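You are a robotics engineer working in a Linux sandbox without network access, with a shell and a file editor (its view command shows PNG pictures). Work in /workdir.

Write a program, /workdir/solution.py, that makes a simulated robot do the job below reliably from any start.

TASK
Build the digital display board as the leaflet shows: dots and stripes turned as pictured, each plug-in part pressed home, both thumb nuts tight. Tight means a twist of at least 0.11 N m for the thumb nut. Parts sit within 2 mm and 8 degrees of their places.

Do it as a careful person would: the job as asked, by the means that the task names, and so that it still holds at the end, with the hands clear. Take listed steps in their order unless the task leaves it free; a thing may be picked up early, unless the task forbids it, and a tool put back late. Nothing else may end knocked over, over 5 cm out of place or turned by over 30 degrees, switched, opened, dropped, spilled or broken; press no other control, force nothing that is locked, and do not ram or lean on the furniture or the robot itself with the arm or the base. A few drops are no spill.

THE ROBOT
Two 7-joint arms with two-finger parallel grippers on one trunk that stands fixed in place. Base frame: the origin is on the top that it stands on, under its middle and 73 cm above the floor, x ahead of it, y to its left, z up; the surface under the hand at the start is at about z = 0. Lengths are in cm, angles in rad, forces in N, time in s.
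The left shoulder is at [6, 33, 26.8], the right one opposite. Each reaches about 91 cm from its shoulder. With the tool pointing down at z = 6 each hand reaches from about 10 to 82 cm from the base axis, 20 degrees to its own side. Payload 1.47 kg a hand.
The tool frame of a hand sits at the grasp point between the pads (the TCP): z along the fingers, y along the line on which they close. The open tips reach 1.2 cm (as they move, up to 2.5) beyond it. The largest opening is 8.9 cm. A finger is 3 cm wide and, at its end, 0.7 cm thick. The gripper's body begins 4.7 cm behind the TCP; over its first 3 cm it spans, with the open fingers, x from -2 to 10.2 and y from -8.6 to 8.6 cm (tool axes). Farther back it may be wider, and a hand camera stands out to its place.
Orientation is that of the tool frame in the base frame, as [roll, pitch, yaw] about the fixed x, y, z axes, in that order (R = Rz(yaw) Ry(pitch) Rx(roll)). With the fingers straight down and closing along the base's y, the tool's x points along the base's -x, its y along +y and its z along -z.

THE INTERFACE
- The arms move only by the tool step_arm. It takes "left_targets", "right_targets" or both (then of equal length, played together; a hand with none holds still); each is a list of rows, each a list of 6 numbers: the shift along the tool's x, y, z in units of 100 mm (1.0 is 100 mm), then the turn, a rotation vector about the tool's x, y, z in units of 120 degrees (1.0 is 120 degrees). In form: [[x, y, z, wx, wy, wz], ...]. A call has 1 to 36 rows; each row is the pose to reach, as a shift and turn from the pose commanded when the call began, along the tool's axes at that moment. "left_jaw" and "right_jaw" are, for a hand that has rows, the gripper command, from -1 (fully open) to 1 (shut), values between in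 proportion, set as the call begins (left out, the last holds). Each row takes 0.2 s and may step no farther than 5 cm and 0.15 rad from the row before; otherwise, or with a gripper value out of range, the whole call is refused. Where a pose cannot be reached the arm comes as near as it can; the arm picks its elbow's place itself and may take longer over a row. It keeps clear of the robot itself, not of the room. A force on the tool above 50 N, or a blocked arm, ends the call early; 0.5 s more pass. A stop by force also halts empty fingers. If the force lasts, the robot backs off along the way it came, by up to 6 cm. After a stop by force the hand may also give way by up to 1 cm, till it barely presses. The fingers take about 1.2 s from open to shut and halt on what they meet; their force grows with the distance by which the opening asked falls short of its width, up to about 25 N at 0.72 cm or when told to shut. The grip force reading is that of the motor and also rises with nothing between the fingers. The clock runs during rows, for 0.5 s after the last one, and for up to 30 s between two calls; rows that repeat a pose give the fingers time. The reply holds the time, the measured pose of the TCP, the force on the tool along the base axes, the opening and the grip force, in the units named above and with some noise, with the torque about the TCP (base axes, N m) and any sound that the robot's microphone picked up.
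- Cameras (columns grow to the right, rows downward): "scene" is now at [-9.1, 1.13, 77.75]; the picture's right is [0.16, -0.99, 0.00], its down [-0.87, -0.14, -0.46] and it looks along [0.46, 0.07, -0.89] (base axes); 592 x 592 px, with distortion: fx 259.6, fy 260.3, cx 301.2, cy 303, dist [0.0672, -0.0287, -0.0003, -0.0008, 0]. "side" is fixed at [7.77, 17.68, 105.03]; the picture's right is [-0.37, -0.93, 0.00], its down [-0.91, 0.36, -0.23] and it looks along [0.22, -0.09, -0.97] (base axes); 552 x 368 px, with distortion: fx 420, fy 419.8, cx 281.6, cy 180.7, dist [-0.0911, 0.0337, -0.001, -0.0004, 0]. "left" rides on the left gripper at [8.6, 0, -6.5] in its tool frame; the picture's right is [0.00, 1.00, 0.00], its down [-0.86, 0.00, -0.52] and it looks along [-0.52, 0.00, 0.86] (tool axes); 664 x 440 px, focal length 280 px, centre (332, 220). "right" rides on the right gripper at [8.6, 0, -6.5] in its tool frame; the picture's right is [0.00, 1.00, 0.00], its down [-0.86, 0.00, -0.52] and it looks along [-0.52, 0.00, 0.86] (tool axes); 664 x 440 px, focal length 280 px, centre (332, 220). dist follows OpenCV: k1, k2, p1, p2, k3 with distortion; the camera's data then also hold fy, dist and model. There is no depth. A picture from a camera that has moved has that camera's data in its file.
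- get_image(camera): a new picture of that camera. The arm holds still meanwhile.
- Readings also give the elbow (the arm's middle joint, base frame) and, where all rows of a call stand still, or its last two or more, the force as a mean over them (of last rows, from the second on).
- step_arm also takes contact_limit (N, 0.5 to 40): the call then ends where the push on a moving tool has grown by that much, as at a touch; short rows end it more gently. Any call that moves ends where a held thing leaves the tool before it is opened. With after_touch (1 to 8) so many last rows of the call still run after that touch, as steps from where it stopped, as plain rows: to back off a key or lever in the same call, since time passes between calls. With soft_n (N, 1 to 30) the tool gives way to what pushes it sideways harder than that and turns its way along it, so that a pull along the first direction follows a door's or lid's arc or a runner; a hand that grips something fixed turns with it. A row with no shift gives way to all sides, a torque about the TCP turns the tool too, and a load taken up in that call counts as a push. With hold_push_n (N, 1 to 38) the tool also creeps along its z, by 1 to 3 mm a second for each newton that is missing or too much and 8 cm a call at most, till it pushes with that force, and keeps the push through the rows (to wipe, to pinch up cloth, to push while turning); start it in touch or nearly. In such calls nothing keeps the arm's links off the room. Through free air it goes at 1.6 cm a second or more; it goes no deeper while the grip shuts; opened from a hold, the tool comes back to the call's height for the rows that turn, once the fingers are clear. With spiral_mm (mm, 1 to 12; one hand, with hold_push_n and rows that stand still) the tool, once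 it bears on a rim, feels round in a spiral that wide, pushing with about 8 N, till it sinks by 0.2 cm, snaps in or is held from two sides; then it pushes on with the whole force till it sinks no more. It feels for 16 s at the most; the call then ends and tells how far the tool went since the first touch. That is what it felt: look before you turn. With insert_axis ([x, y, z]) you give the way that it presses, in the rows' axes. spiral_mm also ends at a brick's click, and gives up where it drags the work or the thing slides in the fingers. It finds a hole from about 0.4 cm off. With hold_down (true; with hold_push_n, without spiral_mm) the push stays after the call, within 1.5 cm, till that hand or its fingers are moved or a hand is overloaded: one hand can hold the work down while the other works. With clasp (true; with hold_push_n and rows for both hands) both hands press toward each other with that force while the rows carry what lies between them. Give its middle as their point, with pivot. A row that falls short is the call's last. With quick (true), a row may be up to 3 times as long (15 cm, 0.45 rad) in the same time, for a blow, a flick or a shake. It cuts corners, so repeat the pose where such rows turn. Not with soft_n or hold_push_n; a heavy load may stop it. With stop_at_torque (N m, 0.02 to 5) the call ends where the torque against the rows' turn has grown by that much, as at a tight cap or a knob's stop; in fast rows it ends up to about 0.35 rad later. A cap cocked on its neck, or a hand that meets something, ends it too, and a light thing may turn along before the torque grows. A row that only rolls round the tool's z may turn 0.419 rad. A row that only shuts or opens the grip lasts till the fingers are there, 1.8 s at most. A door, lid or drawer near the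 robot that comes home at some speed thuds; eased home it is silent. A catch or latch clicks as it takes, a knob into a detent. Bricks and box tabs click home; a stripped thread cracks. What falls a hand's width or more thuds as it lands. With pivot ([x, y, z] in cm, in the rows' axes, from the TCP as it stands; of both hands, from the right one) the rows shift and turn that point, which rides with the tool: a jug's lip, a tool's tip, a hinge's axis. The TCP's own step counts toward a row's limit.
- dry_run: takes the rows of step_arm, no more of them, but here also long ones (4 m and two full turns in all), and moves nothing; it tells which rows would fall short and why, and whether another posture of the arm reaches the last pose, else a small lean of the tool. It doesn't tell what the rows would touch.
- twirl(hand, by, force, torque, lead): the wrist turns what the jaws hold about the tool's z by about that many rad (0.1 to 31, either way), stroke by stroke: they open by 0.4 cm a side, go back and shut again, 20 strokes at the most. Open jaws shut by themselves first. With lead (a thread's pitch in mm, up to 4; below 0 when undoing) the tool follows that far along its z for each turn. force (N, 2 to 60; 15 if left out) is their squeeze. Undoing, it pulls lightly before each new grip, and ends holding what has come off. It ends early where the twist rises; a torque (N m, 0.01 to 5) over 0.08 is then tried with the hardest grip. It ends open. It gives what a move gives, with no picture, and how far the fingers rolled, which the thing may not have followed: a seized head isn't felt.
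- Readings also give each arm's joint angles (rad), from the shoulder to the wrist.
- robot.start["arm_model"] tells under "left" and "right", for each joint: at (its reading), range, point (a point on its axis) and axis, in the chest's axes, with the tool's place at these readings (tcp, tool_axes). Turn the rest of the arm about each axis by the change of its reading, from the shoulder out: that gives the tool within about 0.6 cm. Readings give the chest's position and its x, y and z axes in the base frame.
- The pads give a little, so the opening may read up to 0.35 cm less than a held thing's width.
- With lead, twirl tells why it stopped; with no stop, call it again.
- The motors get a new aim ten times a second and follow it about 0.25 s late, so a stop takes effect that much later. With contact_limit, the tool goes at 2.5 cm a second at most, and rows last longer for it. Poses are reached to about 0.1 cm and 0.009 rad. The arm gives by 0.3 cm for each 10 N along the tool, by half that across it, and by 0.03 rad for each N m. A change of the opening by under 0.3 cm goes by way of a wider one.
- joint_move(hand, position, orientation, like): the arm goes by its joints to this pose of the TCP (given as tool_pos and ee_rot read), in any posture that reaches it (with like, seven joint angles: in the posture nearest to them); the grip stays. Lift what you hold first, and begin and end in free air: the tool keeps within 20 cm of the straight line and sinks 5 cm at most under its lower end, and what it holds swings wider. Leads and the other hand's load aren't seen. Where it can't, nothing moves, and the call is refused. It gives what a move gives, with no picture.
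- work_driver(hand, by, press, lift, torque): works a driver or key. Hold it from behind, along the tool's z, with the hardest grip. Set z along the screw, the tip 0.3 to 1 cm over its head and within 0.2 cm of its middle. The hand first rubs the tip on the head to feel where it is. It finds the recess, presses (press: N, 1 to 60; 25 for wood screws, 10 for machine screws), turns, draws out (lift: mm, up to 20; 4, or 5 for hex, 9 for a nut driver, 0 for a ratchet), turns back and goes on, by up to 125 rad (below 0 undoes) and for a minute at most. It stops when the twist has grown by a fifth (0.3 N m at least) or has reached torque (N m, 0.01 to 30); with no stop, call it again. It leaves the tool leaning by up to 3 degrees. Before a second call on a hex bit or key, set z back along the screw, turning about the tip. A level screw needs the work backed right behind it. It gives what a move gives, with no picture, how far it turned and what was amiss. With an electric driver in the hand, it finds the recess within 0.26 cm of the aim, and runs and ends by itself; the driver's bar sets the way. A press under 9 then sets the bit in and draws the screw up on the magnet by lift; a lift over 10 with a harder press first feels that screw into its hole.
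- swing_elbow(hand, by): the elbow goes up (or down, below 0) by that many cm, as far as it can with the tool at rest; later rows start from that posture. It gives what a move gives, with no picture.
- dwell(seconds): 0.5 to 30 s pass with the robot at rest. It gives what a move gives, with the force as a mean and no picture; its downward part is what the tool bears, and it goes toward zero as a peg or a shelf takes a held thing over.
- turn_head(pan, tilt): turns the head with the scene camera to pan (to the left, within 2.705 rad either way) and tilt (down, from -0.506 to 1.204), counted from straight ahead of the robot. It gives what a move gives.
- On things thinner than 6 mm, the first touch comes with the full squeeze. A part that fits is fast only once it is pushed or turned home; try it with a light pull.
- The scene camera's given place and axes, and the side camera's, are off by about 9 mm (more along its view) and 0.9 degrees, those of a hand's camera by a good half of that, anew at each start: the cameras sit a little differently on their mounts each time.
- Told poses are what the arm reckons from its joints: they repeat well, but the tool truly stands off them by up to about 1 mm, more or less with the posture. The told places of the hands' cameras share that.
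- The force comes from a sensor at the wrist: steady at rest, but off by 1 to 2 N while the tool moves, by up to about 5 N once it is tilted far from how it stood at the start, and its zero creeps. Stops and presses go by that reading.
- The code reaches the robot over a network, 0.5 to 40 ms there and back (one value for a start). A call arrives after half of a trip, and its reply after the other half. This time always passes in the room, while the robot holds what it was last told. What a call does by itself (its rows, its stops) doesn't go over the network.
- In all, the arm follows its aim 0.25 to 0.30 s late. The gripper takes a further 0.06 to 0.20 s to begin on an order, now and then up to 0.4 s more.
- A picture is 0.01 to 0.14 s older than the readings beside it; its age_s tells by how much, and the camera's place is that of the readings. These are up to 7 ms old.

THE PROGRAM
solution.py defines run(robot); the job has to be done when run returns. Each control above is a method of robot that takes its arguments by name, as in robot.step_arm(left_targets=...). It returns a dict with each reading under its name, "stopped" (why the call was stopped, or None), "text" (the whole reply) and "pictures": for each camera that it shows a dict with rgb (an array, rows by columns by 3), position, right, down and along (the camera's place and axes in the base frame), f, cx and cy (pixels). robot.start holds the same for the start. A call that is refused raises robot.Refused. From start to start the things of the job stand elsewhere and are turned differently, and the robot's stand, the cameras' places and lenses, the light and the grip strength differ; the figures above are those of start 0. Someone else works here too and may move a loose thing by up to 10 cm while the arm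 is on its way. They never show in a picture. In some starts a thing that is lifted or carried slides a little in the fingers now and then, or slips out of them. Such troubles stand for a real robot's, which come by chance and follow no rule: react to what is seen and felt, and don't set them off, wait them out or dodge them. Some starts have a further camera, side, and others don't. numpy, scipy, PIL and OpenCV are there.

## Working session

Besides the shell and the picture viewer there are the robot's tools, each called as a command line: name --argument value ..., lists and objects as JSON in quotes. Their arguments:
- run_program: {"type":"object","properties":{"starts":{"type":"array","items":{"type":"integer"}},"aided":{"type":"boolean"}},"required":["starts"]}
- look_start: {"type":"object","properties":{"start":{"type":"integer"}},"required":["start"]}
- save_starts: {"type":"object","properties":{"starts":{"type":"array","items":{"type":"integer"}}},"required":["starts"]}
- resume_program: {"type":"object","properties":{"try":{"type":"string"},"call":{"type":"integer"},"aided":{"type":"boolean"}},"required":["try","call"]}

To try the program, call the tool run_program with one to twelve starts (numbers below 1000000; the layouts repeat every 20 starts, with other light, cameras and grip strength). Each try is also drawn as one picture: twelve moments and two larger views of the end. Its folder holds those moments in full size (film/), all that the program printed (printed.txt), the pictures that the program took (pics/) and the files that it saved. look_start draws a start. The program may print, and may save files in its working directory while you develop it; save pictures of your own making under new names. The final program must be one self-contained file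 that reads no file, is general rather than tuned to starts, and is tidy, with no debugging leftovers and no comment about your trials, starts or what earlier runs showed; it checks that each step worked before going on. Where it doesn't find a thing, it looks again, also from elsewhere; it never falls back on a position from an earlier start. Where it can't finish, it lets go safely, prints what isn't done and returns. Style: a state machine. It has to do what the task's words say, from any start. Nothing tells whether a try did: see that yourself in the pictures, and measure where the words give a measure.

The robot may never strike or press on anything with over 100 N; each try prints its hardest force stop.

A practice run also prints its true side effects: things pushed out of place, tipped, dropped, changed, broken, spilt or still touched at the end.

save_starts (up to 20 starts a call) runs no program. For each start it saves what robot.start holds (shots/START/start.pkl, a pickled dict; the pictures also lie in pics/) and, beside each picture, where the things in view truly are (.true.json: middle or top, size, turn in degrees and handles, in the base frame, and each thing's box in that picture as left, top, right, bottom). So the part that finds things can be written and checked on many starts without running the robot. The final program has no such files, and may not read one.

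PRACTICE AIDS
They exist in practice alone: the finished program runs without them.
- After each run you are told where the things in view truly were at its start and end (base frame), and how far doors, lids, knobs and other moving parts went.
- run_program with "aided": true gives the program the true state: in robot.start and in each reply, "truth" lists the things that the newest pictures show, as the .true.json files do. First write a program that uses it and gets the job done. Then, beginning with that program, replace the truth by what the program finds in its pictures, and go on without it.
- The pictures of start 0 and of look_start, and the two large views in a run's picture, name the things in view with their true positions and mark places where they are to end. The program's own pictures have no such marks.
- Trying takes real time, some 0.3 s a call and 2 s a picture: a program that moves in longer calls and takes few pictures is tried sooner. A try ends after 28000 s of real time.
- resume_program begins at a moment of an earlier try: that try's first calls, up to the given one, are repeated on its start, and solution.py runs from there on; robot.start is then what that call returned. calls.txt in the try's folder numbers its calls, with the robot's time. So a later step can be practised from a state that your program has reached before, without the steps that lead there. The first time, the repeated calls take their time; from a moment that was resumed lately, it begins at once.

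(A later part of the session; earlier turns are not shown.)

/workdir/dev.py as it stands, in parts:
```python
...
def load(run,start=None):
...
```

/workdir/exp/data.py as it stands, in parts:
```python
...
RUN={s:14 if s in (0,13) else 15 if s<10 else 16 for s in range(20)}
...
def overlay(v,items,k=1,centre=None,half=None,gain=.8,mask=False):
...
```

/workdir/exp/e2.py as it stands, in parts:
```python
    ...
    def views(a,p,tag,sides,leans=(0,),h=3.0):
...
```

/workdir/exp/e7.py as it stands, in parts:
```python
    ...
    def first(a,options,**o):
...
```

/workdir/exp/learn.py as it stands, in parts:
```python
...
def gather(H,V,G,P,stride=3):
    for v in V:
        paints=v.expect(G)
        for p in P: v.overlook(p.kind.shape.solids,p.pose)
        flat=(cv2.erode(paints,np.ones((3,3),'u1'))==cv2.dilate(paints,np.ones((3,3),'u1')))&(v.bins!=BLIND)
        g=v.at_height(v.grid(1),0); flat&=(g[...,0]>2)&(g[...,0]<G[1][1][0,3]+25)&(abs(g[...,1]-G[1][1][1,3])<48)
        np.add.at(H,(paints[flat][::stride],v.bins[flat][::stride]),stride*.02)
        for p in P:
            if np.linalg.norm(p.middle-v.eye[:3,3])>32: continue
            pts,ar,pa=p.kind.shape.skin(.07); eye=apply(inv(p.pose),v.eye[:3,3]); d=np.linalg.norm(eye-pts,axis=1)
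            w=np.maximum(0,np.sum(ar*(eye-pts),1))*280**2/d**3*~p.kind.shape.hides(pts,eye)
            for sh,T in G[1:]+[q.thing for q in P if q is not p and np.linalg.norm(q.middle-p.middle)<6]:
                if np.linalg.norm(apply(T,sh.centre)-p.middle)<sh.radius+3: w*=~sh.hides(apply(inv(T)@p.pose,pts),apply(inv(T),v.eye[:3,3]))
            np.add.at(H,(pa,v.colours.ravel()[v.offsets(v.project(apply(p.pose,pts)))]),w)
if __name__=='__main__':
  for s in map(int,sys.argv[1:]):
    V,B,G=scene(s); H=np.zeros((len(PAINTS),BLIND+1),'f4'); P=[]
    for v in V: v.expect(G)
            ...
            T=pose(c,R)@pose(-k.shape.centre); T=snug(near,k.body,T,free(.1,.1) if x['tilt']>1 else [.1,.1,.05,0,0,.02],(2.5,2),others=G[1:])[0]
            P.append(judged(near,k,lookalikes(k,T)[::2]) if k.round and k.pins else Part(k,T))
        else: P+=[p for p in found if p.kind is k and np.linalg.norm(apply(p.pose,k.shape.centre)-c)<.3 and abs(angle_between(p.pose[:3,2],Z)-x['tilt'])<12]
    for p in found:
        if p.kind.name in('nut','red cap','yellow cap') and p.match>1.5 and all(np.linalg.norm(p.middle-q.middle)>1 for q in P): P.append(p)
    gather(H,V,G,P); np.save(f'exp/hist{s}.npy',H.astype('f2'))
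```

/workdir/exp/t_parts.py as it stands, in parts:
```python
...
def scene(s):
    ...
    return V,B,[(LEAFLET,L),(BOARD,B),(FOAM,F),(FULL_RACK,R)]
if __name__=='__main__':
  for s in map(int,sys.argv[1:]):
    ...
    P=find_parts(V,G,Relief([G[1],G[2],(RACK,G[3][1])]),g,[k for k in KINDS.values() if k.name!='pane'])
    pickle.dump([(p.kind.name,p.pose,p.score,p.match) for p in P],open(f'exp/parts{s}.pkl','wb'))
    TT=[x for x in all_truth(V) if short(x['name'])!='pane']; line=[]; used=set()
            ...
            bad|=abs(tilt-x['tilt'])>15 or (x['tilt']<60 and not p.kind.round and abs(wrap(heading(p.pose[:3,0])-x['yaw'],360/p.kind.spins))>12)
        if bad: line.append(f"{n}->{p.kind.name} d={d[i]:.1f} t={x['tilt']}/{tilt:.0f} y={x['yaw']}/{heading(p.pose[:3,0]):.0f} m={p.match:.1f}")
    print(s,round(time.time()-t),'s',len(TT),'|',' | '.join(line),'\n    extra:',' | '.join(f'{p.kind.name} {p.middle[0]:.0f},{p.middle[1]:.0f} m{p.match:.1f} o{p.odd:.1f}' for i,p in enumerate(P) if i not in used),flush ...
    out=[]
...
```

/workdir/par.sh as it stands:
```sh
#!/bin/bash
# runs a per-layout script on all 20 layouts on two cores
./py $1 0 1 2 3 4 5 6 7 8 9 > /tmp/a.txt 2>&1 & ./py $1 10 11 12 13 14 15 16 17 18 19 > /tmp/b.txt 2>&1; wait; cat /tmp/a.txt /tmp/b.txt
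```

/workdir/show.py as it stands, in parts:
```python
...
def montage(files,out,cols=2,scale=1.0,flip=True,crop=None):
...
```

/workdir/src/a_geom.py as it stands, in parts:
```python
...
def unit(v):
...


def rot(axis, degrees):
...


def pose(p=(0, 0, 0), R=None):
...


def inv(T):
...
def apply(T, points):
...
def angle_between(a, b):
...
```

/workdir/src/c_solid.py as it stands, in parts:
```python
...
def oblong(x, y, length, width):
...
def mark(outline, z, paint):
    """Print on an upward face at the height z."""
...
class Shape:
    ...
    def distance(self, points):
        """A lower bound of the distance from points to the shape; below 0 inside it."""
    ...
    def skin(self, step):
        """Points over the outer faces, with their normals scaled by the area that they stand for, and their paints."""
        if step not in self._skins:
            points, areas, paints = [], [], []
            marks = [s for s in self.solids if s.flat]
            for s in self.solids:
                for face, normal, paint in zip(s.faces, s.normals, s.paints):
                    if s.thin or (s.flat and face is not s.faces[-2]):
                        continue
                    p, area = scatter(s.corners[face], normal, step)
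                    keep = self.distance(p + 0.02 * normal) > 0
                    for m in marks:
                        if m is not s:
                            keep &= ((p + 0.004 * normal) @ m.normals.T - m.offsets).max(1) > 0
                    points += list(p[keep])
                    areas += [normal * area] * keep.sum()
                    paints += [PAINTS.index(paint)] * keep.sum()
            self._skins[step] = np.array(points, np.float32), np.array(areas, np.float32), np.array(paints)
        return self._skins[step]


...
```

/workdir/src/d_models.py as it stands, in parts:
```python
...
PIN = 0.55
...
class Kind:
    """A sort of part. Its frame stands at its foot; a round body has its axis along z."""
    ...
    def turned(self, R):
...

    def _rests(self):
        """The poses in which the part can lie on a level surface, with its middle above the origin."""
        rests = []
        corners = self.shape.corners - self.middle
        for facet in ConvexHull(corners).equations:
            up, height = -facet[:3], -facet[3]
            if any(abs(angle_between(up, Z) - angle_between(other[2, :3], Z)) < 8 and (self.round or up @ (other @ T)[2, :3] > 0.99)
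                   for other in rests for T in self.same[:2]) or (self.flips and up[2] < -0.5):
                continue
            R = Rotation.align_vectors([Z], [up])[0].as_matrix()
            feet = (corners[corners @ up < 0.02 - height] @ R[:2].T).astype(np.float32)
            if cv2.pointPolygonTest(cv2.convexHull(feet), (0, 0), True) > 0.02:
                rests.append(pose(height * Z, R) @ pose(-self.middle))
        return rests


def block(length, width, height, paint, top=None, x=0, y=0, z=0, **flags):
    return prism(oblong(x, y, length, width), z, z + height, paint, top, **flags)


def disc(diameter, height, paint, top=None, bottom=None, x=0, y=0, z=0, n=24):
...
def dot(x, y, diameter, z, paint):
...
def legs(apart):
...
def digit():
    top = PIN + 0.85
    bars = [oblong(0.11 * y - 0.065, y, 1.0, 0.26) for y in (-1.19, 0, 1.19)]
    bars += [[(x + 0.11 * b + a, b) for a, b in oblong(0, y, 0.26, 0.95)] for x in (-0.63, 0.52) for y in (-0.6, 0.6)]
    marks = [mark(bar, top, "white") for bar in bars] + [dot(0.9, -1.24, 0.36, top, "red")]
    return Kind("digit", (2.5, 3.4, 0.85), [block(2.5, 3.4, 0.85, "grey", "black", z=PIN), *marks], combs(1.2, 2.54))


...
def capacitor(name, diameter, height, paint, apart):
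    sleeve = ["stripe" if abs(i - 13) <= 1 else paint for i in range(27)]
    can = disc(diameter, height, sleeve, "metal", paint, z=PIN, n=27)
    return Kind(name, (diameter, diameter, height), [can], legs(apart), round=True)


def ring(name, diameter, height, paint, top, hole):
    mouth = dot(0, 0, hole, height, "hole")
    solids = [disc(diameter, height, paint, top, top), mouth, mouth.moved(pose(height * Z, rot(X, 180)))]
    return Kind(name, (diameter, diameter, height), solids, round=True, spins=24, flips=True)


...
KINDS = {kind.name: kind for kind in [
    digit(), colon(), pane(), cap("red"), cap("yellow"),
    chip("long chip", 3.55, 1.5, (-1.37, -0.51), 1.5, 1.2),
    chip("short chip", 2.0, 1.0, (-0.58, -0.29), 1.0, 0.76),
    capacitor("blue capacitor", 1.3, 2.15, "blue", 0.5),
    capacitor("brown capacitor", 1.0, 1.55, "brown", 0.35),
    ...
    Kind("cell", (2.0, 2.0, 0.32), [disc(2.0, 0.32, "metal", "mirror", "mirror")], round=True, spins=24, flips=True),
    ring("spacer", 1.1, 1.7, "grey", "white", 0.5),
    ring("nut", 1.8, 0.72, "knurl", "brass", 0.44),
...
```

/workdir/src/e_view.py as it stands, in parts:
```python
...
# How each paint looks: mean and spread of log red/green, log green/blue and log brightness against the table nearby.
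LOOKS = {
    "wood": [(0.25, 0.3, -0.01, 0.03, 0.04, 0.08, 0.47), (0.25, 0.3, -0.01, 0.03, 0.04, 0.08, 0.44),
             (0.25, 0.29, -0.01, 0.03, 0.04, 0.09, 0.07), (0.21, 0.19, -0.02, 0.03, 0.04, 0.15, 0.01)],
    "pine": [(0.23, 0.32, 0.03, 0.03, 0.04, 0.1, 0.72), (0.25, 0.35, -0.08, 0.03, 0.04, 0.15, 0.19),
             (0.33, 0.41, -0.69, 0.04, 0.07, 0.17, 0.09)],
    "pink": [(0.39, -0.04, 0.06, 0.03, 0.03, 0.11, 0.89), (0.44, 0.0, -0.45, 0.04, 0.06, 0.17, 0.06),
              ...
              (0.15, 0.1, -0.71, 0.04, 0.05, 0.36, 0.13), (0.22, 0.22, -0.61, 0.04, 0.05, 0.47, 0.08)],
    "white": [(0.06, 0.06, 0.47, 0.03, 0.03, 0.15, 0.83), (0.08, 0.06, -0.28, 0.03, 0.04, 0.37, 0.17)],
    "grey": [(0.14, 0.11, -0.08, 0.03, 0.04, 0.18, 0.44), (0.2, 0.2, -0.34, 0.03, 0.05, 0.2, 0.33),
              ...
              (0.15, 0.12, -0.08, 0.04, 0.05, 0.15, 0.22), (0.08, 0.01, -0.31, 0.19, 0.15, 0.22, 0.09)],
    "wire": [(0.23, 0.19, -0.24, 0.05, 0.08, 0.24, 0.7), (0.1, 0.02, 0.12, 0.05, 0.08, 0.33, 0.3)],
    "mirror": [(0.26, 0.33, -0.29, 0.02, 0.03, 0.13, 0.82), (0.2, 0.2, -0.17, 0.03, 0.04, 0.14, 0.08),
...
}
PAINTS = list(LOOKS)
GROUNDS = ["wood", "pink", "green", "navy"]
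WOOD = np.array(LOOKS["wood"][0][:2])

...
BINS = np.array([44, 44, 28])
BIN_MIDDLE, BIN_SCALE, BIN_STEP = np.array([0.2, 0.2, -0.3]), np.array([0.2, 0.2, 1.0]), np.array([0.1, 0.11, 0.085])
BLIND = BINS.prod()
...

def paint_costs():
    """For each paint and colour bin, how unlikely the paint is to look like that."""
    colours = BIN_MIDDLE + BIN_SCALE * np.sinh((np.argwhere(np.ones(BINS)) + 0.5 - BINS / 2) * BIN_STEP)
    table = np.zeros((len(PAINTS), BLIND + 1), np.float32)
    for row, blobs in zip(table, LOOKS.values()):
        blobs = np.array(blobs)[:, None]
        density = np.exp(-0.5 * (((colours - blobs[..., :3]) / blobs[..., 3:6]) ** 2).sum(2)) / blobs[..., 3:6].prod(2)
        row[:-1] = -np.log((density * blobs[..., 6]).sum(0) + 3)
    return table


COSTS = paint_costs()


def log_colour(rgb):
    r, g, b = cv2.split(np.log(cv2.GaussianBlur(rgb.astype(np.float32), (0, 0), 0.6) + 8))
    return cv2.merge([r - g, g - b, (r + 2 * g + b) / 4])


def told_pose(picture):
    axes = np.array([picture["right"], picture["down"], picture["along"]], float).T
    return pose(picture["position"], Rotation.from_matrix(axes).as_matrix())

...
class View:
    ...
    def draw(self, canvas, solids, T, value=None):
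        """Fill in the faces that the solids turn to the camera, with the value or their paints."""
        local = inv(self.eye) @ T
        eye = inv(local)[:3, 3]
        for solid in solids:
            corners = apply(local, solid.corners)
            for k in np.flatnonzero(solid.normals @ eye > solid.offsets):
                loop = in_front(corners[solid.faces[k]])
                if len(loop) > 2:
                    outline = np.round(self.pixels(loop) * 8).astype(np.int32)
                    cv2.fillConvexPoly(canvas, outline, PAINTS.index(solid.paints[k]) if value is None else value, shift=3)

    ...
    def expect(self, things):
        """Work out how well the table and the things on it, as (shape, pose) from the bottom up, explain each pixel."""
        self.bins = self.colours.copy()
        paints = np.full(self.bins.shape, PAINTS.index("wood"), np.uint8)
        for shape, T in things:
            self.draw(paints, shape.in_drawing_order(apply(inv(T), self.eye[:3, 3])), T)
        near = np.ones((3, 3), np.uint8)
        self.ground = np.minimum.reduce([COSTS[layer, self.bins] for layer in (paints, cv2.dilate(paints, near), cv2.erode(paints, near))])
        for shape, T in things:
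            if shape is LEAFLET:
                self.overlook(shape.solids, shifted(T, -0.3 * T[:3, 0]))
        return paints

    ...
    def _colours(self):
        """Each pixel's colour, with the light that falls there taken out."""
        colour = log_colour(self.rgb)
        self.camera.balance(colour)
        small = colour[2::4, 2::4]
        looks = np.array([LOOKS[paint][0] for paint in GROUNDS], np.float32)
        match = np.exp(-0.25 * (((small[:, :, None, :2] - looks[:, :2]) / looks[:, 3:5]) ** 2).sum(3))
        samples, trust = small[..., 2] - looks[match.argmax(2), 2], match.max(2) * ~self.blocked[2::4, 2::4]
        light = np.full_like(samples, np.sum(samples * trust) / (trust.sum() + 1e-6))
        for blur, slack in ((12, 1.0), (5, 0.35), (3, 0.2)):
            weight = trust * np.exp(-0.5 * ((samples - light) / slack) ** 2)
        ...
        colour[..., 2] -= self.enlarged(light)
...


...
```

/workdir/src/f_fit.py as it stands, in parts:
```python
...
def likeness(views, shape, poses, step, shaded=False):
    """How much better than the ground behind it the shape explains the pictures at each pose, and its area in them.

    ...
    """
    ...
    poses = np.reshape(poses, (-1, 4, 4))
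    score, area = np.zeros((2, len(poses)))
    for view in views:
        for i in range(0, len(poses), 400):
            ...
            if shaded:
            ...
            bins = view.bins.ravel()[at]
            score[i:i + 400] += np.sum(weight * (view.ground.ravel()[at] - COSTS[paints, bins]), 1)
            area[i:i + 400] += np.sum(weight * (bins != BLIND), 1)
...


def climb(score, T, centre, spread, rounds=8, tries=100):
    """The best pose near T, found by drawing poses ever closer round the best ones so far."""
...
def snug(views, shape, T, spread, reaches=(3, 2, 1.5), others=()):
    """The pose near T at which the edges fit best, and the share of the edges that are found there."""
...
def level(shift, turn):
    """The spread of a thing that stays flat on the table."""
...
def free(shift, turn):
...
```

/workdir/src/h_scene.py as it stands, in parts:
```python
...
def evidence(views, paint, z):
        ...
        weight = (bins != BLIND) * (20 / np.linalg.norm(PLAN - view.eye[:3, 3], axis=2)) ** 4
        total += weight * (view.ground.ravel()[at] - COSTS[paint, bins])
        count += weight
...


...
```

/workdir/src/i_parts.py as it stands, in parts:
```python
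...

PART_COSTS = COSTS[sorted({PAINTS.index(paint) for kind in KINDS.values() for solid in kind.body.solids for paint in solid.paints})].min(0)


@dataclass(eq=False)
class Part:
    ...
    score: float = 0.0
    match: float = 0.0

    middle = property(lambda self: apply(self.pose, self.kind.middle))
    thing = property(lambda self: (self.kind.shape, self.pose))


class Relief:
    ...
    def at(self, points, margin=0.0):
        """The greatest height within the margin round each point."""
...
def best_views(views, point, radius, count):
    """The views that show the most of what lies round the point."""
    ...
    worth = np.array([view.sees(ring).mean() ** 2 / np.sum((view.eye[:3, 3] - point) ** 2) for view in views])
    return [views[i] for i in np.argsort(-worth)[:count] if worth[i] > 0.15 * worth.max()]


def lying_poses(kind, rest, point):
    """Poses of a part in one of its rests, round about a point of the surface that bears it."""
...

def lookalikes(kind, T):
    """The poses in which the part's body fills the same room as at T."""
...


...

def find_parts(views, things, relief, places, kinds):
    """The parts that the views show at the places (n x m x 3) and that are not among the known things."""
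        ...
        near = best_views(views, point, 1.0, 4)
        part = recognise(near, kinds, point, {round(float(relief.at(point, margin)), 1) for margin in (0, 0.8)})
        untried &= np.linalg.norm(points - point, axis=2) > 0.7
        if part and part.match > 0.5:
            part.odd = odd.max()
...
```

View /workdir/v/m.png

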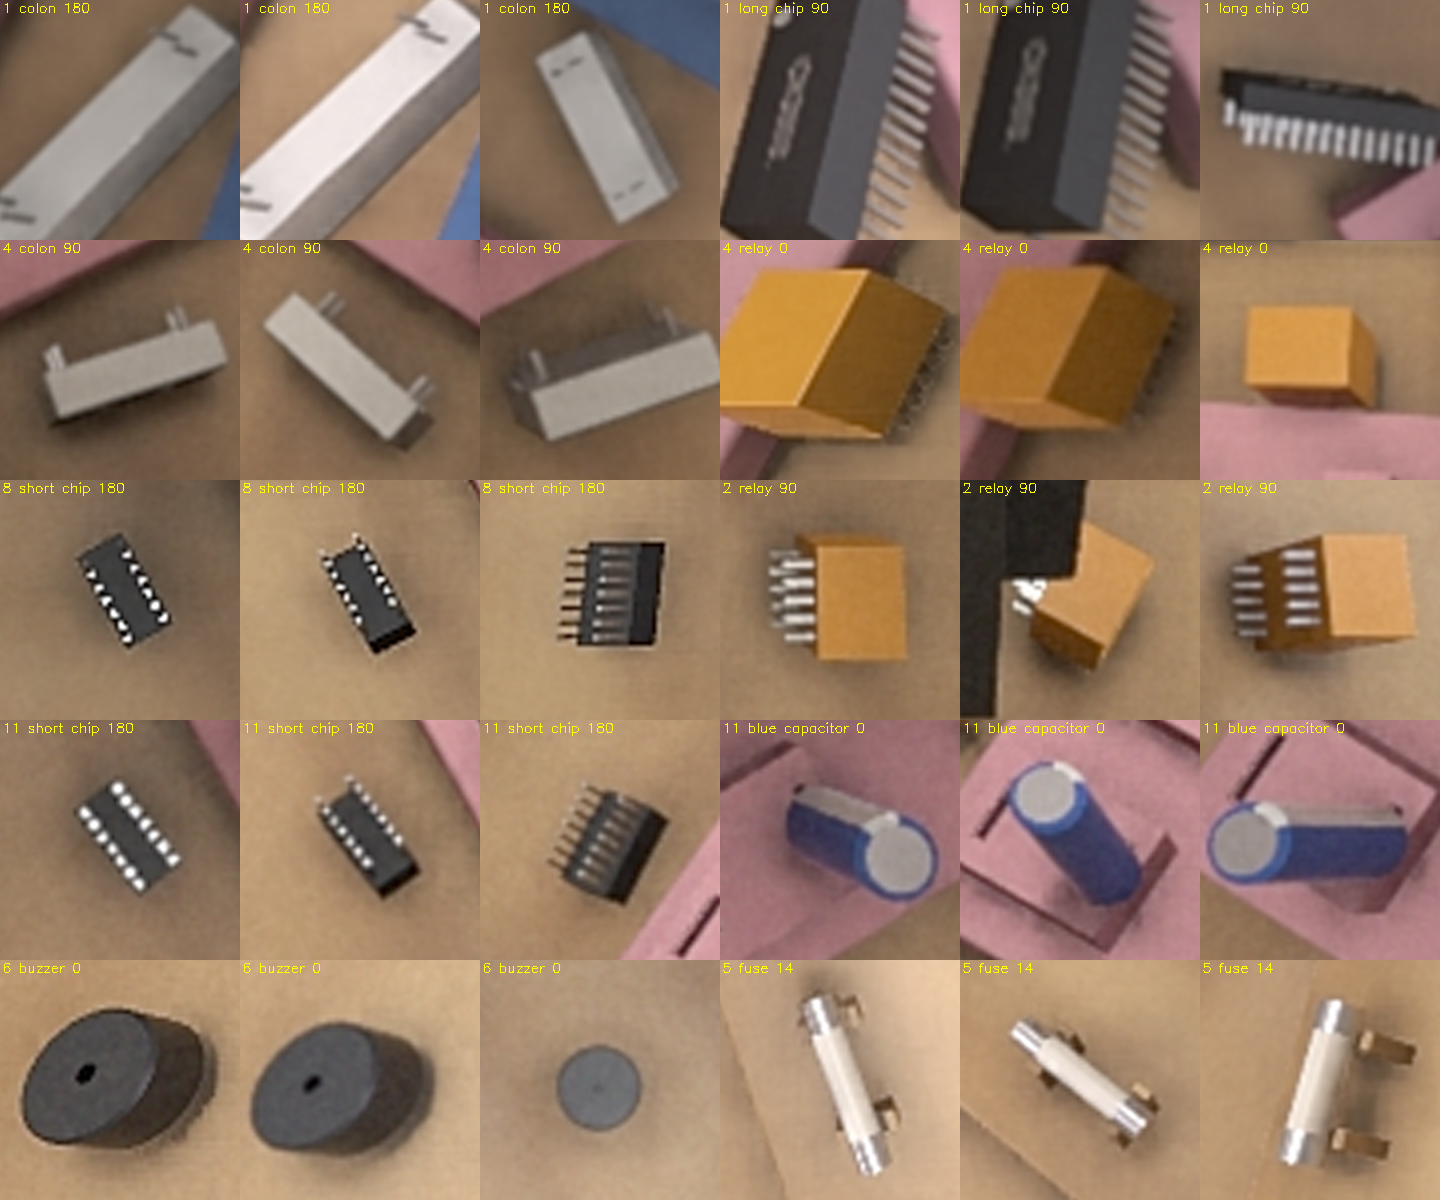

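View /workdir/v/m2.png

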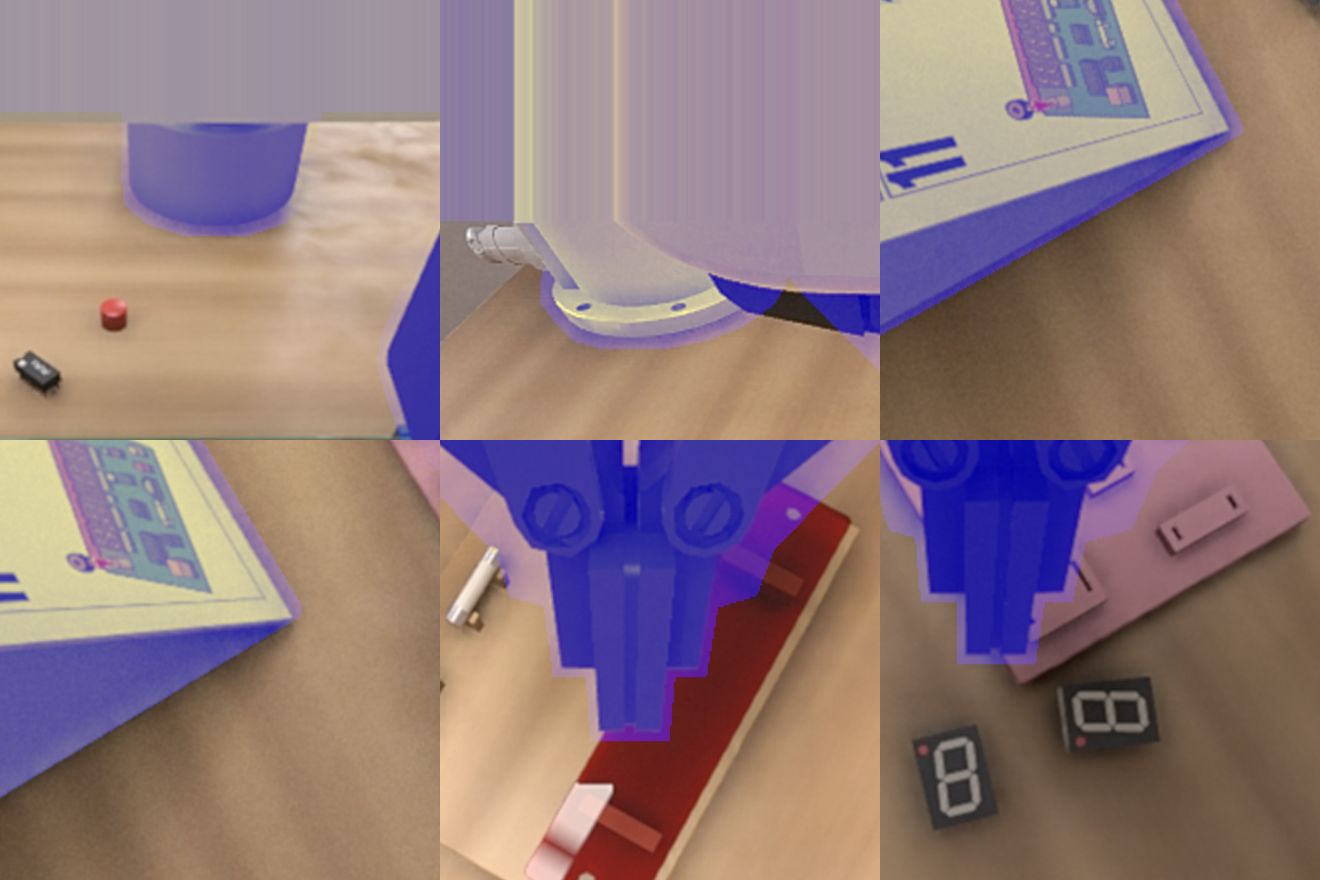

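```bash
cd /workdir; python3 - <<'EOF'
p='src/e_view.py'; s=open(p).read()
old=s[s.index('def paint_costs'):s.index('def log_colour')]
s=s.replace(old,'''def paint_costs():
    """For each paint, slope of the face and colour bin, how unlikely the face is to look like that."""
    scales = [BIN_MIDDLE[i] + BIN_SCALE[i] * np.sinh((np.arange(BINS[i]) + 0.5 - BINS[i] / 2) * BIN_STEP[i]) for i in range(3)]
    table = np.zeros((len(PAINTS), len(SHADE_ODDS), BLIND + 1), np.float32)
    for rows, blobs in zip(table, LOOKS.values()):
        blobs = np.array(blobs)
        means = blobs[:, :3] + SHADES[:, None]
        bells = [np.exp(-0.5 * ((scales[i] - means[..., i, None]) / blobs[:, 3 + i, None]) ** 2) / blobs[:, 3 + i, None] for i in range(3)]
        density = np.einsum("k,ska,skb,skc->sabc", blobs[:, 6], *bells).reshape(len(SHADES), -1)
        rows[:, :-1] = -np.log(SHADE_ODDS @ density + 3)
    return table.reshape(-1, BLIND + 1)


COSTS = paint_costs()


def look_of(paints, upward):
    """The rows of COSTS for paints on faces whose normals have these upward parts."""
    return 3 * paints + (upward < 0.85) + (upward < 0.3)


''')
s=s.replace('''GROUNDS = [''','''# Shade darkens a paint and tints it like the table. Odds of each depth of shade on level, slanted and upright faces:
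SHADES = np.outer([0, 0.25, 0.5, 0.75, 1, 1.25], [0.11, 0.13, -0.7])
SHADE_ODDS = np.array([[0.85, 0.1, 0.03, 0.012, 0.005, 0.003], [0.3, 0.3, 0.2, 0.12, 0.06, 0.02], [0.03, 0.08, 0.17, 0.3, 0.3, 0.12]])
GROUNDS = [''')
s=s.replace('''                    cv2.fillConvexPoly(canvas, outline, PAINTS.index(solid.paints[k]) if value is None else value, shift=3)''','''                    look = look_of(PAINTS.index(solid.paints[k]), T[2, :3] @ solid.normals[k])
                    cv2.fillConvexPoly(canvas, outline, int(look) if value is None else value, shift=3)''')
s=s.replace('''PAINTS.index("wood"), np.uint8)''','''look_of(PAINTS.index("wood"), 1), np.uint8)''')
s=s.replace('''    "white": [''','''    "face": [(0.05, 0.02, -0.6, 0.03, 0.04, 0.2, 0.6), (0.06, 0.05, 0.1, 0.03, 0.04, 0.3, 0.4)],
    "white": [''')
s=s.replace('''WOOD = np.array(LOOKS["wood"][0][:2])''','''WOOD = np.array([0.25, 0.3])''')
s=s.replace('''        looks = np.array([LOOKS[paint][0] for paint in GROUNDS], np.float32)
''','').replace('''(small[:, :, None, :2] - looks[:, :2]) / looks[:, 3:5]''','''(small[:, :, None, :2] - GROUNDS[:, :2]) / GROUNDS[:, 3:]''').replace('looks[match.argmax(2), 2]','GROUNDS[match.argmax(2), 2]')
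s=s.replace('''GROUNDS = ["wood", "pink", "green", "navy"]
WOOD = np.array([0.25, 0.3])''','''# The large surfaces by which the light is judged (table, foam, board, fixture): mean look and spread of the hue.
GROUNDS = np.float32([[0.25, 0.3, 0, 0.035, 0.04], [0.39, -0.04, 0.06, 0.04, 0.04], [-0.45, 0.33, -0.45, 0.16, 0.08], [-0.16, -0.26, -0.38, 0.07, 0.06]])''')
s=s.replace("- WOOD\n","- GROUNDS[0, :2]\n")
open(p,'w').write(s)

p='src/f_fit.py'; s=open(p).read()
s=s.replace('''    score, area = np.zeros((2, len(poses)))
''','''    looks = look_of(paints, poses[:, 2, :3] @ unit(areas).T) * (BLIND + 1)
    score, area = np.zeros((2, len(poses)))
''').replace("COSTS[paints, bins]","COSTS.ravel()[looks[i:i + 400] + bins]")
open(p,'w').write(s)

p='src/h_scene.py'; s=open(p).read()
s=s.replace("COSTS[paint, bins]","COSTS[look_of(paint, 1), bins]")
open(p,'w').write(s)

p='src/c_solid.py'; s=open(p).read()
s=s.replace("if s.thin or (s.flat and face is not s.faces[-2]):","if s.flat and face is not s.faces[-2]:")
open(p,'w').write(s)

p='src/d_models.py'; s=open(p).read()
s=s.replace('[block(2.5, 3.4, 0.85, "grey", "black", z=PIN), *marks]','[block(2.5, 3.4, 0.85, "grey", "face", z=PIN), *marks]')
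s=s.replace('''    can = disc(diameter, height, sleeve, "metal", paint, z=PIN, n=27)
    return Kind(name, (diameter, diameter, height), [can], legs(apart), round=True)''','''    marks = [dot(0, 0, 0.8 * diameter, PIN + height, "lid"), mark(oblong(-0.45 * diameter, 0, 0.1 * diameter, 0.32 * diameter), PIN + height, "stripe")]
    return Kind(name, (diameter, diameter, height), [disc(diameter, height, sleeve, z=PIN, n=27), *marks], legs(apart), round=True)''')
s=s.replace('''disc(diameter, height, paint, top, top), mouth''','''disc(diameter, height, paint), mouth''').replace("def ring(name, diameter, height, paint, top, hole)","def ring(name, diameter, height, paint, top, hole)")
s=s.replace('disc(diameter, height, paint), mouth','disc(diameter, height, paint, top, top), mouth')
s=s.replace('ring("spacer", 1.1, 1.7, "grey", "white", 0.5)','ring("spacer", 1.1, 1.7, "nylon", "white", 0.5)')
old=s[s.index('    def _rests'):s.index('def block(')]
s=s.replace(old,'''    def _rests(self):
        """The poses in which the part lies firmly on a level surface, with its middle above the origin."""
        rests = []
        corners = self.shape.corners - self.middle
        for facet in sorted(ConvexHull(corners).equations, key=lambda facet: abs(facet[0]) * self.round):
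            up, height = -facet[:3], -facet[3]
            others = [(rest @ T)[2, :3] for rest in rests for T in self.same]
            if any(abs(np.arccos(up[2]) - np.arccos(other[2].clip(-1, 1))) < 0.14 if self.round else up @ other > 0.99 for other in others):
                continue
            R = Rotation.align_vectors([Z], [up])[0].as_matrix()
            feet = (corners[corners @ up < 0.02 - height] @ R[:2].T).astype(np.float32)
            if height < 2 and cv2.pointPolygonTest(cv2.convexHull(feet), (0, 0), True) > 0.02:
                rests.append(pose(height * Z, R) @ pose(-self.middle))
        return rests


''')
open(p,'w').write(s)
p='src/e_view.py'; s=open(p).read()
s=s.replace('''    "wire": [''','''    "lid": [(0.06, 0.02, 0.26, 0.04, 0.04, 0.24, 1.0)],
    "nylon": [(0.05, 0.04, 0.5, 0.04, 0.04, 0.24, 1.0)],
    "wire": [''')
open(p,'w').write(s)

p='src/i_parts.py'; s=open(p).read()
s=s.replace(s[s.index('PART_COSTS ='):s.index('@dataclass')],'''PART_PAINTS = {PAINTS.index(paint) for kind in KINDS.values() for solid in kind.body.solids for paint in solid.paints}
PART_COSTS = COSTS[[look_of(paint, upward) for paint in PART_PAINTS for upward in (0, 1)]].min(0)


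''')
s=s.replace('''    match: float = 0.0
''','''    match: float = 0.0
    share: float = 0.0
    leaning: bool = False
''')
old=s[s.index('def lookalikes'):s.index('def find_parts')]
s=s.replace(old,'''def lookalikes(kind, T, level_only):
    """The poses in which the part's body fills the same room as at T; if asked, only those that rest as T does."""
    turns = range(0, 360, 15) if kind.round and kind.pins else [0] if kind.round else (0, 180)
    flips = [np.eye(3), rot(np.cross(T[2, :3], Z) + 1e-6 * X, 180) @ rot(Z, 180) if kind.round else rot(X, 180)][:2 - kind.flips]
    poses = np.array([T @ kind.turned(flip @ rot(Z, turn)) for turn in turns for flip in flips])
    return poses[np.abs(poses[:, 2, 2] - T[2, 2]) < 0.2] if level_only else poses


def judged(views, kind, poses):
    """The part at the one of the poses that explains the pictures best."""
    scores, areas = likeness(views, kind.shape, poses, 0.07, shaded=True)
    best = scores.argmax()
    return Part(kind, poses[best], scores[best], scores[best] / (areas[best] + 1))


def fitted(views, kind, T, leaning, others):
    """The part that fits the pictures best near the pose T, either resting as in T or leaning on something."""
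    spread = free(0.2, 0.12) if leaning else level(0.2, 0.12)
    T = climb(lambda poses: likeness(views, kind.body, poses, 0.2)[0], T, apply(T, kind.middle), spread, 7 if leaning else 4, 64 if leaning else 40)
    T, share = snug(views, kind.body, T, spread / 2, (3, 2.5), others)
    part = judged(views, kind, lookalikes(kind, T, not leaning))
    part.share, part.leaning = share, leaning
    return part


def recognise(views, kinds, point, relief, others):
    """The parts that may explain the pictures round a point, the best first."""
    floors = {round(float(relief.at(point, margin)), 1) for margin in (0, 0.8)}
    starts = []
    for kind in kinds:
        for rest in kind.rests:
            for floor in floors:
                poses = lying_poses(kind, rest, np.r_[point[:2], floor])
                scores = likeness(views[:3], kind.body, poses, 0.3 if kind.body.radius < 1.5 else 0.42)[0]
                starts.append((scores.max(), kind, poses[scores.argmax()]))
    starts = sorted(starts, key=lambda start: -start[0])[:6]
    starts = [(kind, T) for score, kind, T in starts if score > 0.5 * starts[0][0]]
    parts = [fitted(views, kind, T, False, others) for kind, T in starts]
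    if relief.at(point, 2.0) > 0:
        parts += [fitted(views, kind, T, True, others) for kind, T in starts[:3]]
    return sorted(parts, key=lambda part: -part.score * (0.5 + part.share) * (0.9 if part.leaning else 1))


''')
s=s.replace('''        part = recognise(near, kinds, point, {round(float(relief.at(point, margin)), 1) for margin in (0, 0.8)})
''','''        others = [thing for thing in things + [part.thing for part in parts] if thing[0].distance(apply(inv(thing[1]), point)) < 4]
        part = next(iter(recognise(near, kinds, point, relief, others)), None)
''').replace("if part and part.match > 0.5:","if part and part.match > 0.5 and part.share > 0.2:")
s=s.replace("if worth[i] > 0.15 * worth.max()]","if worth[i] >= 0.15 * worth.max()]")
open(p,'w').write(s)

p='exp/learn.py'; s=open(p).read()
s=s.replace("np.add.at(H,(pa,v.colours","np.add.at(H,(look_of(pa,unit(ar)@p.pose[2,:3]),v.colours").replace("H=np.zeros((len(PAINTS),","H=np.zeros((3*len(PAINTS),").replace("lookalikes(k,T)[::2]","lookalikes(k,T,True)")
s=s.replace("np.save(f'exp/hist{s}.npy',H.astype('f2'))","save(H,f'exp/hist{s}.npz')").replace("if __name__","def save(H,f): i=np.nonzero(H); np.savez(f,a=i[0].astype('u1'),b=i[1].astype('u2'),w=H[i])\nif __name__")
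s=s.replace("        else: P+=[p for p in found if p.kind is k and","        else: P+=[p for p in found if p.kind is k and k.round and")
open(p,'w').write(s)
p='exp/t_parts.py'; s=open(p).read()
s=s.replace("m{p.match:.1f} o{p.odd:.1f}","m{p.match:.1f} s{p.share:.2f}").replace('m={p.match:.1f}")','m={p.match:.1f} s={p.share:.2f} {p.leaning:d}")').replace("len(TT),'|'","len(TT),f'min m{min(P[i].match for i in used):.1f} s{min(P[i].share for i in used):.2f}','|'")
s=s.replace("if i not in used)","if i not in used and not (p.kind.name in('nut','red cap','yellow cap') and p.match>2 and p.share>.45)),[sum(p.kind.name==n and p.match>2 and p.share>.45 for p in P) for n in ('nut','red cap','yellow cap')]").replace("'\\n    extra:'","' extra:'")
open(p,'w').write(s)
EOF
cat > exp/gmm.py <<'EOF'
from lib import *
import glob,re
H=np.zeros((3*len(PAINTS),BLIND+1))
for f in glob.glob('exp/hist*.npz'): d=np.load(f); np.add.at(H,(d['a'],d['b']),d['w'])
H=H[:,:-1].reshape(len(PAINTS),3,-1)
C=BIN_MIDDLE+BIN_SCALE*np.sinh((np.argwhere(np.ones(BINS))+.5-BINS/2)*BIN_STEP)
N={'wood':2,'pine':1,'pink':1,'green':3,'navy':2,'black':3,'metal':3,'mirror':3,'pins':3,'wire':3,'blue':3}
FIXED={'paper','print'}; out={}; odds=np.zeros((3,6))
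for name,h in zip(PAINTS,H):
    if name in FIXED or h.sum()<100: out[name]=LOOKS[name]; continue
    L,b=np.nonzero(h>h.max()*1e-5); x=C[b][:,None]-SHADES; w=h[L,b]/h[L,b].sum(); n=N.get(name,2); best=None
    for seed in range(3):
        r=np.random.default_rng(seed); i=r.choice(len(x),n,p=w); mu=x[i,np.array([0,1,3])[L[i]]]; sd=np.tile([.1,.1,.3],(n,1)); pi=np.full(n,1/n)
        for it in range(30):
            d=np.exp(-.5*(((x[:,:,None]-mu)/sd)**2).sum(3))/sd.prod(1)*pi*SHADE_ODDS[L][:,:,None]; tot=d.sum((1,2))+1; ll=w@np.log(tot); g=d*(w/tot)[:,None,None]
            pi=g.sum((0,1))+1e-9; mu=np.einsum('nsk,nsd->kd',g,x)/pi[:,None]; sd=np.sqrt(np.einsum('nsk,nskd->kd',g,(x[:,:,None]-mu)**2)/pi[:,None]+np.array([.02,.02,.07])**2); pi=pi/pi.sum()
        if best is None or ll>best[0]: best=ll,mu,sd,pi,g.sum(2)
    ll,mu,sd,pi,g=best; o=np.argsort(-pi); np.add.at(odds,L,g)
    out[name]=[tuple(float(round(v,2))+0. for v in np.r_[mu[i],sd[i],pi[i]]) for i in o if pi[i]>.01]
    print(name,int(h.sum()),round(ll,1),str(out[name]).replace('0.','.').replace(', ',','))
print(odds/odds.sum(1,keepdims=True))
s=open('src/e_view.py').read(); old=s[s.index('LOOKS = {'):s.index('PAINTS = list')]
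def fmt(k,v):
    rows=[', '.join(str(b) for b in v[i:i+2]) for i in range(0,len(v),2)]
    return f'    "{k}": ['+(',\n'+' '*(len(k)+9)).join(rows)+'],\n'
open('src/e_view.py','w').write(s.replace(old,'LOOKS = {\n'+''.join(fmt(k,v) for k,v in out.items())+'}\n'))
EOF
rm exp/hist*.npy; ./par.sh exp/learn.py; ./py exp/gmm.py; ./py - <<'EOF'
from lib import *
for k in KINDS.values(): print(k.name,[round(angle_between(r[:3,2],Z)) for r in k.rests],end='; ')
EOF
```

```text
wood 1069378 8.3 [(.25,.29,.0,.03,.04,.08,.97),(.22,.21,-.03,.03,.05,.14,.03)]
pine 62687 7.6 [(.23,.31,.02,.03,.04,.11,1.0)]
pink 79668 7.8 [(.39,-.05,.08,.03,.03,.1,1.0)]
green 137029 5.7 [(-.41,.29,-.43,.07,.04,.1,.49),(-.58,.38,-.44,.06,.04,.1,.31),(-.23,.18,-.32,.08,.05,.19,.2)]
navy 40981 6.4 [(-.2,-.3,-.33,.04,.04,.11,.52),(-.11,-.22,-.36,.04,.04,.12,.48)]
black 184830 6.1 [(.05,-.01,-.62,.03,.03,.17,.79),(.18,.15,-.44,.04,.06,.31,.16),(.06,.02,-.13,.03,.03,.33,.06)]
face 264022 6.0 [(.07,.02,-.6,.04,.04,.16,.67),(.08,.05,.07,.03,.03,.35,.33)]
white 100262 7.4 [(.06,.04,.49,.03,.03,.14,.87),(.06,.03,-.35,.03,.03,.33,.13)]
grey 92090 5.9 [(.07,.02,.38,.03,.04,.17,.84),(.0,-.08,.12,.04,.04,.31,.16)]
text 7579 7.8 [(.04,.02,.02,.02,.03,.17,.76),(.05,.0,-.51,.03,.03,.16,.24)]
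red 30310 4.2 [(.95,.14,-.35,.08,.06,.13,.6),(.61,.13,-.11,.17,.11,.22,.4)]
yellow 23844 5.1 [(.2,.94,.13,.03,.14,.12,.71),(.17,.58,.27,.05,.18,.15,.29)]
orange 52242 5.3 [(.41,.79,.04,.04,.14,.13,.76),(.32,.42,.16,.04,.09,.18,.24)]
blue 18397 4.5 [(-.29,-.52,-.25,.08,.05,.14,.53),(-.11,-.39,-.05,.07,.08,.2,.29),(.06,-.16,.16,.08,.13,.25,.18)]
brown 14639 4.9 [(.54,.21,-.43,.07,.06,.14,.64),(.28,.11,.0,.09,.07,.19,.36)]
stripe 3500 5.9 [(.06,.0,.45,.04,.05,.15,.92),(.0,-.18,.13,.04,.07,.25,.08)]
metal 14867 5.6 [(.06,.01,.31,.04,.04,.2,.68),(.17,.16,.12,.03,.05,.21,.27),(-.06,-.02,-.08,.07,.09,.29,.05)]
lid 2474 5.1 [(.2,.14,.14,.04,.07,.15,.52),(.07,-.01,.41,.03,.05,.18,.48)]
nylon 33175 6.6 [(.07,.04,.4,.03,.04,.14,.7),(.12,.12,.31,.03,.04,.19,.3)]
wire 1692 4.6 [(.2,.15,-.07,.04,.06,.22,.55),(.08,.01,.39,.04,.05,.23,.29),(.12,-.1,-.2,.1,.1,.24,.16)]
mirror 6721 7.2 [(.16,.2,.32,.03,.03,.13,.6),(.16,.2,.32,.03,.03,.13,.3),(.09,.04,.42,.03,.04,.13,.1)]
brass 41564 5.1 [(.25,.66,-.09,.03,.08,.21,.79),(.05,.29,.55,.05,.22,.14,.21)]
knurl 15342 4.8 [(.37,.9,-.2,.03,.13,.13,.57),(.24,.45,.16,.04,.16,.13,.43)]
glass 22740 5.9 [(1.05,.16,-1.33,.02,.07,.16,.8),(.88,.14,-1.12,.1,.1,.23,.2)]
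hole 7122 4.4 [(.05,.06,-.11,.03,.04,.47,.77),(.26,.73,-.39,.05,.15,.29,.23)]
pit 3213 6.0 [(.05,-.01,-1.05,.03,.03,.38,.91),(.57,-.08,-.74,.11,.03,.35,.09)]
pins 8862 5.5 [(.16,.14,-.16,.03,.04,.29,.84),(.12,.05,-.58,.04,.05,.25,.12),(.27,.34,-.14,.04,.07,.19,.05)]
[[0.891 0.078 0.019 0.007 0.003 0.002]
 [0.334 0.347 0.199 0.086 0.028 0.007]
 [0.023 0.061 0.161 0.333 0.314 0.107]]
digit [90, 90, 55, 90, 90, 180, 40, 40, 55, 0]; colon [90, 90, 55, 180, 0]; pane [0]; red cap [90, 0, 180]; yellow cap [90, 0, 180]; long chip [72, 90, 72, 0, 90, 90, 90, 180]; short chip [72, 90, 72, 0, 90, 90, 90, 180]; blue capacitor [0, 180, 90]; brown capacitor [0, 180, 90]; relay [90, 90, 180, 0]; buzzer [0, 37, 90, 180, 48]; fuse [0, 90]; cell [90, 180]; spacer [90, 0]; nut [90, 0]; 
```

```bash
cd /workdir; time ./par.sh exp/t_parts.py | cut -c1-460
```

```text
0 23 s 17 min m1.9 s0.38 |   extra: cell 39,37 m1.5 s0.22 | short chip 40,38 m2.0 s0.25 [np.int64(2), np.int64(1), np.int64(1)]
1 30 s 15 min m1.4 s0.32 | digit->digit d=0.1 t=17/0 y=116.0/-65 m=4.5 s=0.32 0  extra: spacer 22,24 m1.8 s0.22 | cell 34,32 m1.4 s0.26 | brown capacitor 35,33 m1.9 s0.26 [np.int64(2), np.int64(1), np.int64(1)]
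2 26 s 15 min m3.3 s0.46 | MISS cell [ 19.8 -38.6   2. ]  extra: short chip 26,27 m1.4 s0.44 | cell 30,27 m0.7 s0.27 | cell 6,0 m2.8 s0.23 | cell 33,12 m2.0 s0.25 [np.int64(2), np.int64(1), np.int64(1)]
3 25 s 15 min m1.5 s0.48 |   extra: cell 6,2 m2.0 s0.24 | cell 6,-0 m2.0 s0.25 | cell 20,-36 m0.8 s0.24 [np.int64(2), np.int64(1), np.int64(1)]
4 24 s 15 min m1.9 s0.48 |   extra: short chip 26,16 m1.0 s0.46 | cell 34,31 m1.2 s0.21 | cell 28,32 m1.6 s0.21 | cell 32,12 m1.0 s0.25 [np.int64(2), np.int64(1), np.int64(1)]
5 17 s 15 min m1.8 s0.52 |   extra:  [np.int64(2), np.int64(1), np.int64(1)]
6 27 s 15 min m1.9 s0.41 |   extra: cell 27,27 m0.8 s0.24 | cell 6,2 m1.7 s0.21 | digit -0,-27 m2.7 s0.22 | cell 43,25 m2.1 s0.25 [np.int64(2), np.int64(1), np.int64(1)]
7 27 s 16 min m2.1 s0.52 |   extra: cell 30,-32 m2.5 s0.27 | cell 30,-30 m2.2 s0.30 | fuse 31,-36 m0.6 s0.69 | cell 30,-44 m3.0 s0.23 | fuse 31,-40 m0.9 s0.73 | fuse 31,-31 m0.5 s0.59 | fuse 31,-43 m1.2 s0.58 | short chip 18,4 m1.8 s0.25 [np.int64(2), np.int64(1), np.int64(1)]
8 27 s 15 min m2.0 s0.42 |   extra: long chip 33,10 m2.1 s0.32 [np.int64(2), np.int64(1), np.int64(1)]
9 25 s 15 min m1.6 s0.51 |   extra: short chip 22,28 m1.9 s0.22 | short chip 21,29 m1.5 s0.38 | cell 6,0 m2.8 s0.25 | cell 27,31 m1.6 s0.29 [np.int64(2), np.int64(1), np.int64(1)]
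10 27 s 15 min m2.1 s0.52 |   extra: cell 35,-20 m1.1 s0.21 | cell 6,2 m2.0 s0.22 | cell 42,-26 m1.1 s0.21 | cell 37,-21 m0.9 s0.31 | cell 6,0 m2.2 s0.25 [np.int64(2), np.int64(1), np.int64(1)]
11 22 s 15 min m1.9 s0.40 |   extra: nut 44,-6 m3.9 s0.41 | yellow cap 24,-6 m3.5 s0.42 | digit -0,41 m0.7 s0.25 [np.int64(1), np.int64(1), np.int64(0)]
12 26 s 15 min m2.2 s0.47 | digit->digit d=0.1 t=0/0 y=79.0/-101 m=5.0 s=0.47 0  extra: digit 41,25 m3.0 s0.34 | cell 33,13 m1.4 s0.24 | cell 42,26 m2.1 s0.29 | short chip 22,14 m1.5 s0.34 | cell 33,15 m0.8 s0.29 [np.int64(2), np.int64(1), np.int64(1)]
13 27 s 15 min m2.0 s0.47 |   extra: buzzer 27,12 m2.6 s0.25 | long chip 43,10 m1.1 s0.24 | short chip 27,10 m1.5 s0.28 [np.int64(2), np.int64(1), np.int64(1)]
14 20 s 15 min m1.7 s0.42 |   extra: red cap 31,-13 m3.1 s0.43 | cell 27,22 m1.3 s0.25 | digit -0,41 m0.8 s0.33 [np.int64(2), np.int64(0), np.int64(1)]
15 24 s 15 min m1.3 s0.35 |   extra: short chip 21,14 m1.5 s0.45 | short chip 33,6 m2.4 s0.61 | short chip 35,5 m1.7 s0.28 [np.int64(2), np.int64(1), np.int64(1)]
16 26 s 15 min m2.1 s0.39 |   extra: cell 6,1 m2.7 s0.21 | cell 32,-38 m1.6 s0.24 | buzzer 29,7 m0.9 s0.26 | cell 29,-38 m1.0 s0.28 | colon 13,13 m2.1 s0.60 [np.int64(2), np.int64(1), np.int64(1)]
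17 20 s 15 min m2.0 s0.43 | MISS brown capacitor [34.7 27.5  2.2]  extra: cell 31,37 m1.6 s0.26 | cell 29,38 m0.6 s0.32 | cell 35,37 m2.2 s0.34 [np.int64(2), np.int64(1), np.int64(1)]
18 26 s 15 min m3.7 s0.61 | MISS cell [ 29.8 -38.6   2. ]  extra: short chip 26,-6 m1.4 s0.29 | cell 29,24 m1.3 s0.23 | cell 6,2 m1.8 s0.20 [np.int64(2), np.int64(1), np.int64(1)]
19 27 s 15 min m1.4 s0.30 | cell->cell d=0.4 t=6/89 y=-101.0/-98 m=1.4 s=0.50 1  extra: nut 42,-14 m2.7 s0.37 | cell 39,27 m1.5 s0.32 | cell 5,3 m1.8 s0.21 | cell 26,-2 m1.3 s0.26 | buzzer 36,5 m2.1 s0.42 | cell 21,-33 m0.8 s0.32 | cell 43,24 m1.4 s0.36 | colon 36,6 m2.5 s0.37 [np.int64(1), np.int64(1), np.int64(1)]
real	4m30.558s
user	8m43.791s
sys	0m5.793s
```

```bash
cd /workdir; cat > exp/q.py <<'EOF'
from t_parts import *
out=[]
for s,c in ((15,(33,6,1.5)),(16,(13,13,.5)),(19,(36,6,1.5)),(17,(34.7,27.5,2.2)),(2,(19.8,-38.6,2)),(8,(33,10,1)),(2,(26,27,1)),(4,(26,16,1))):
    V,B,G=scene(s); c=np.array(c,float); P=[Part(KINDS[n],T,a,b) for n,T,a,b in pickle.load(open(f'exp/parts{s}.pkl','rb'))]
    for v in best_views(V,c,1,3):
        im=overlay(v,[p.thing for p in P if np.linalg.norm(p.middle-c)<4],k=3,centre=c,half=45); cv2.putText(im,f"{s}",(2,12),0,.45,(0,255,255),1); out.append(im)
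montage(out,'v/m.png',6,1,flip=False)
for s in range(20):
    M=load(RUN[s],s); seen={}
    for m in M:
        for t in m['truth'] or []: seen.setdefault(t['name'],set()).add(tuple(np.round(t['centre'],0)))
    print(s,[(k,v) for k,v in seen.items() if len(v)>(4 if 'digit' in k else 2 if 'spacer' in k or 'nut' in k else 1)],end=' ')
EOF
./py exp/q.py
```

```text
0 [] 1 [] 2 [] 3 [] 4 [] 5 [] 6 [] 7 [] 8 [] 9 [] 10 [] 11 [] 12 [] 13 [] 14 [] 15 [] 16 [] 17 [] 18 [] 19 [] 
```

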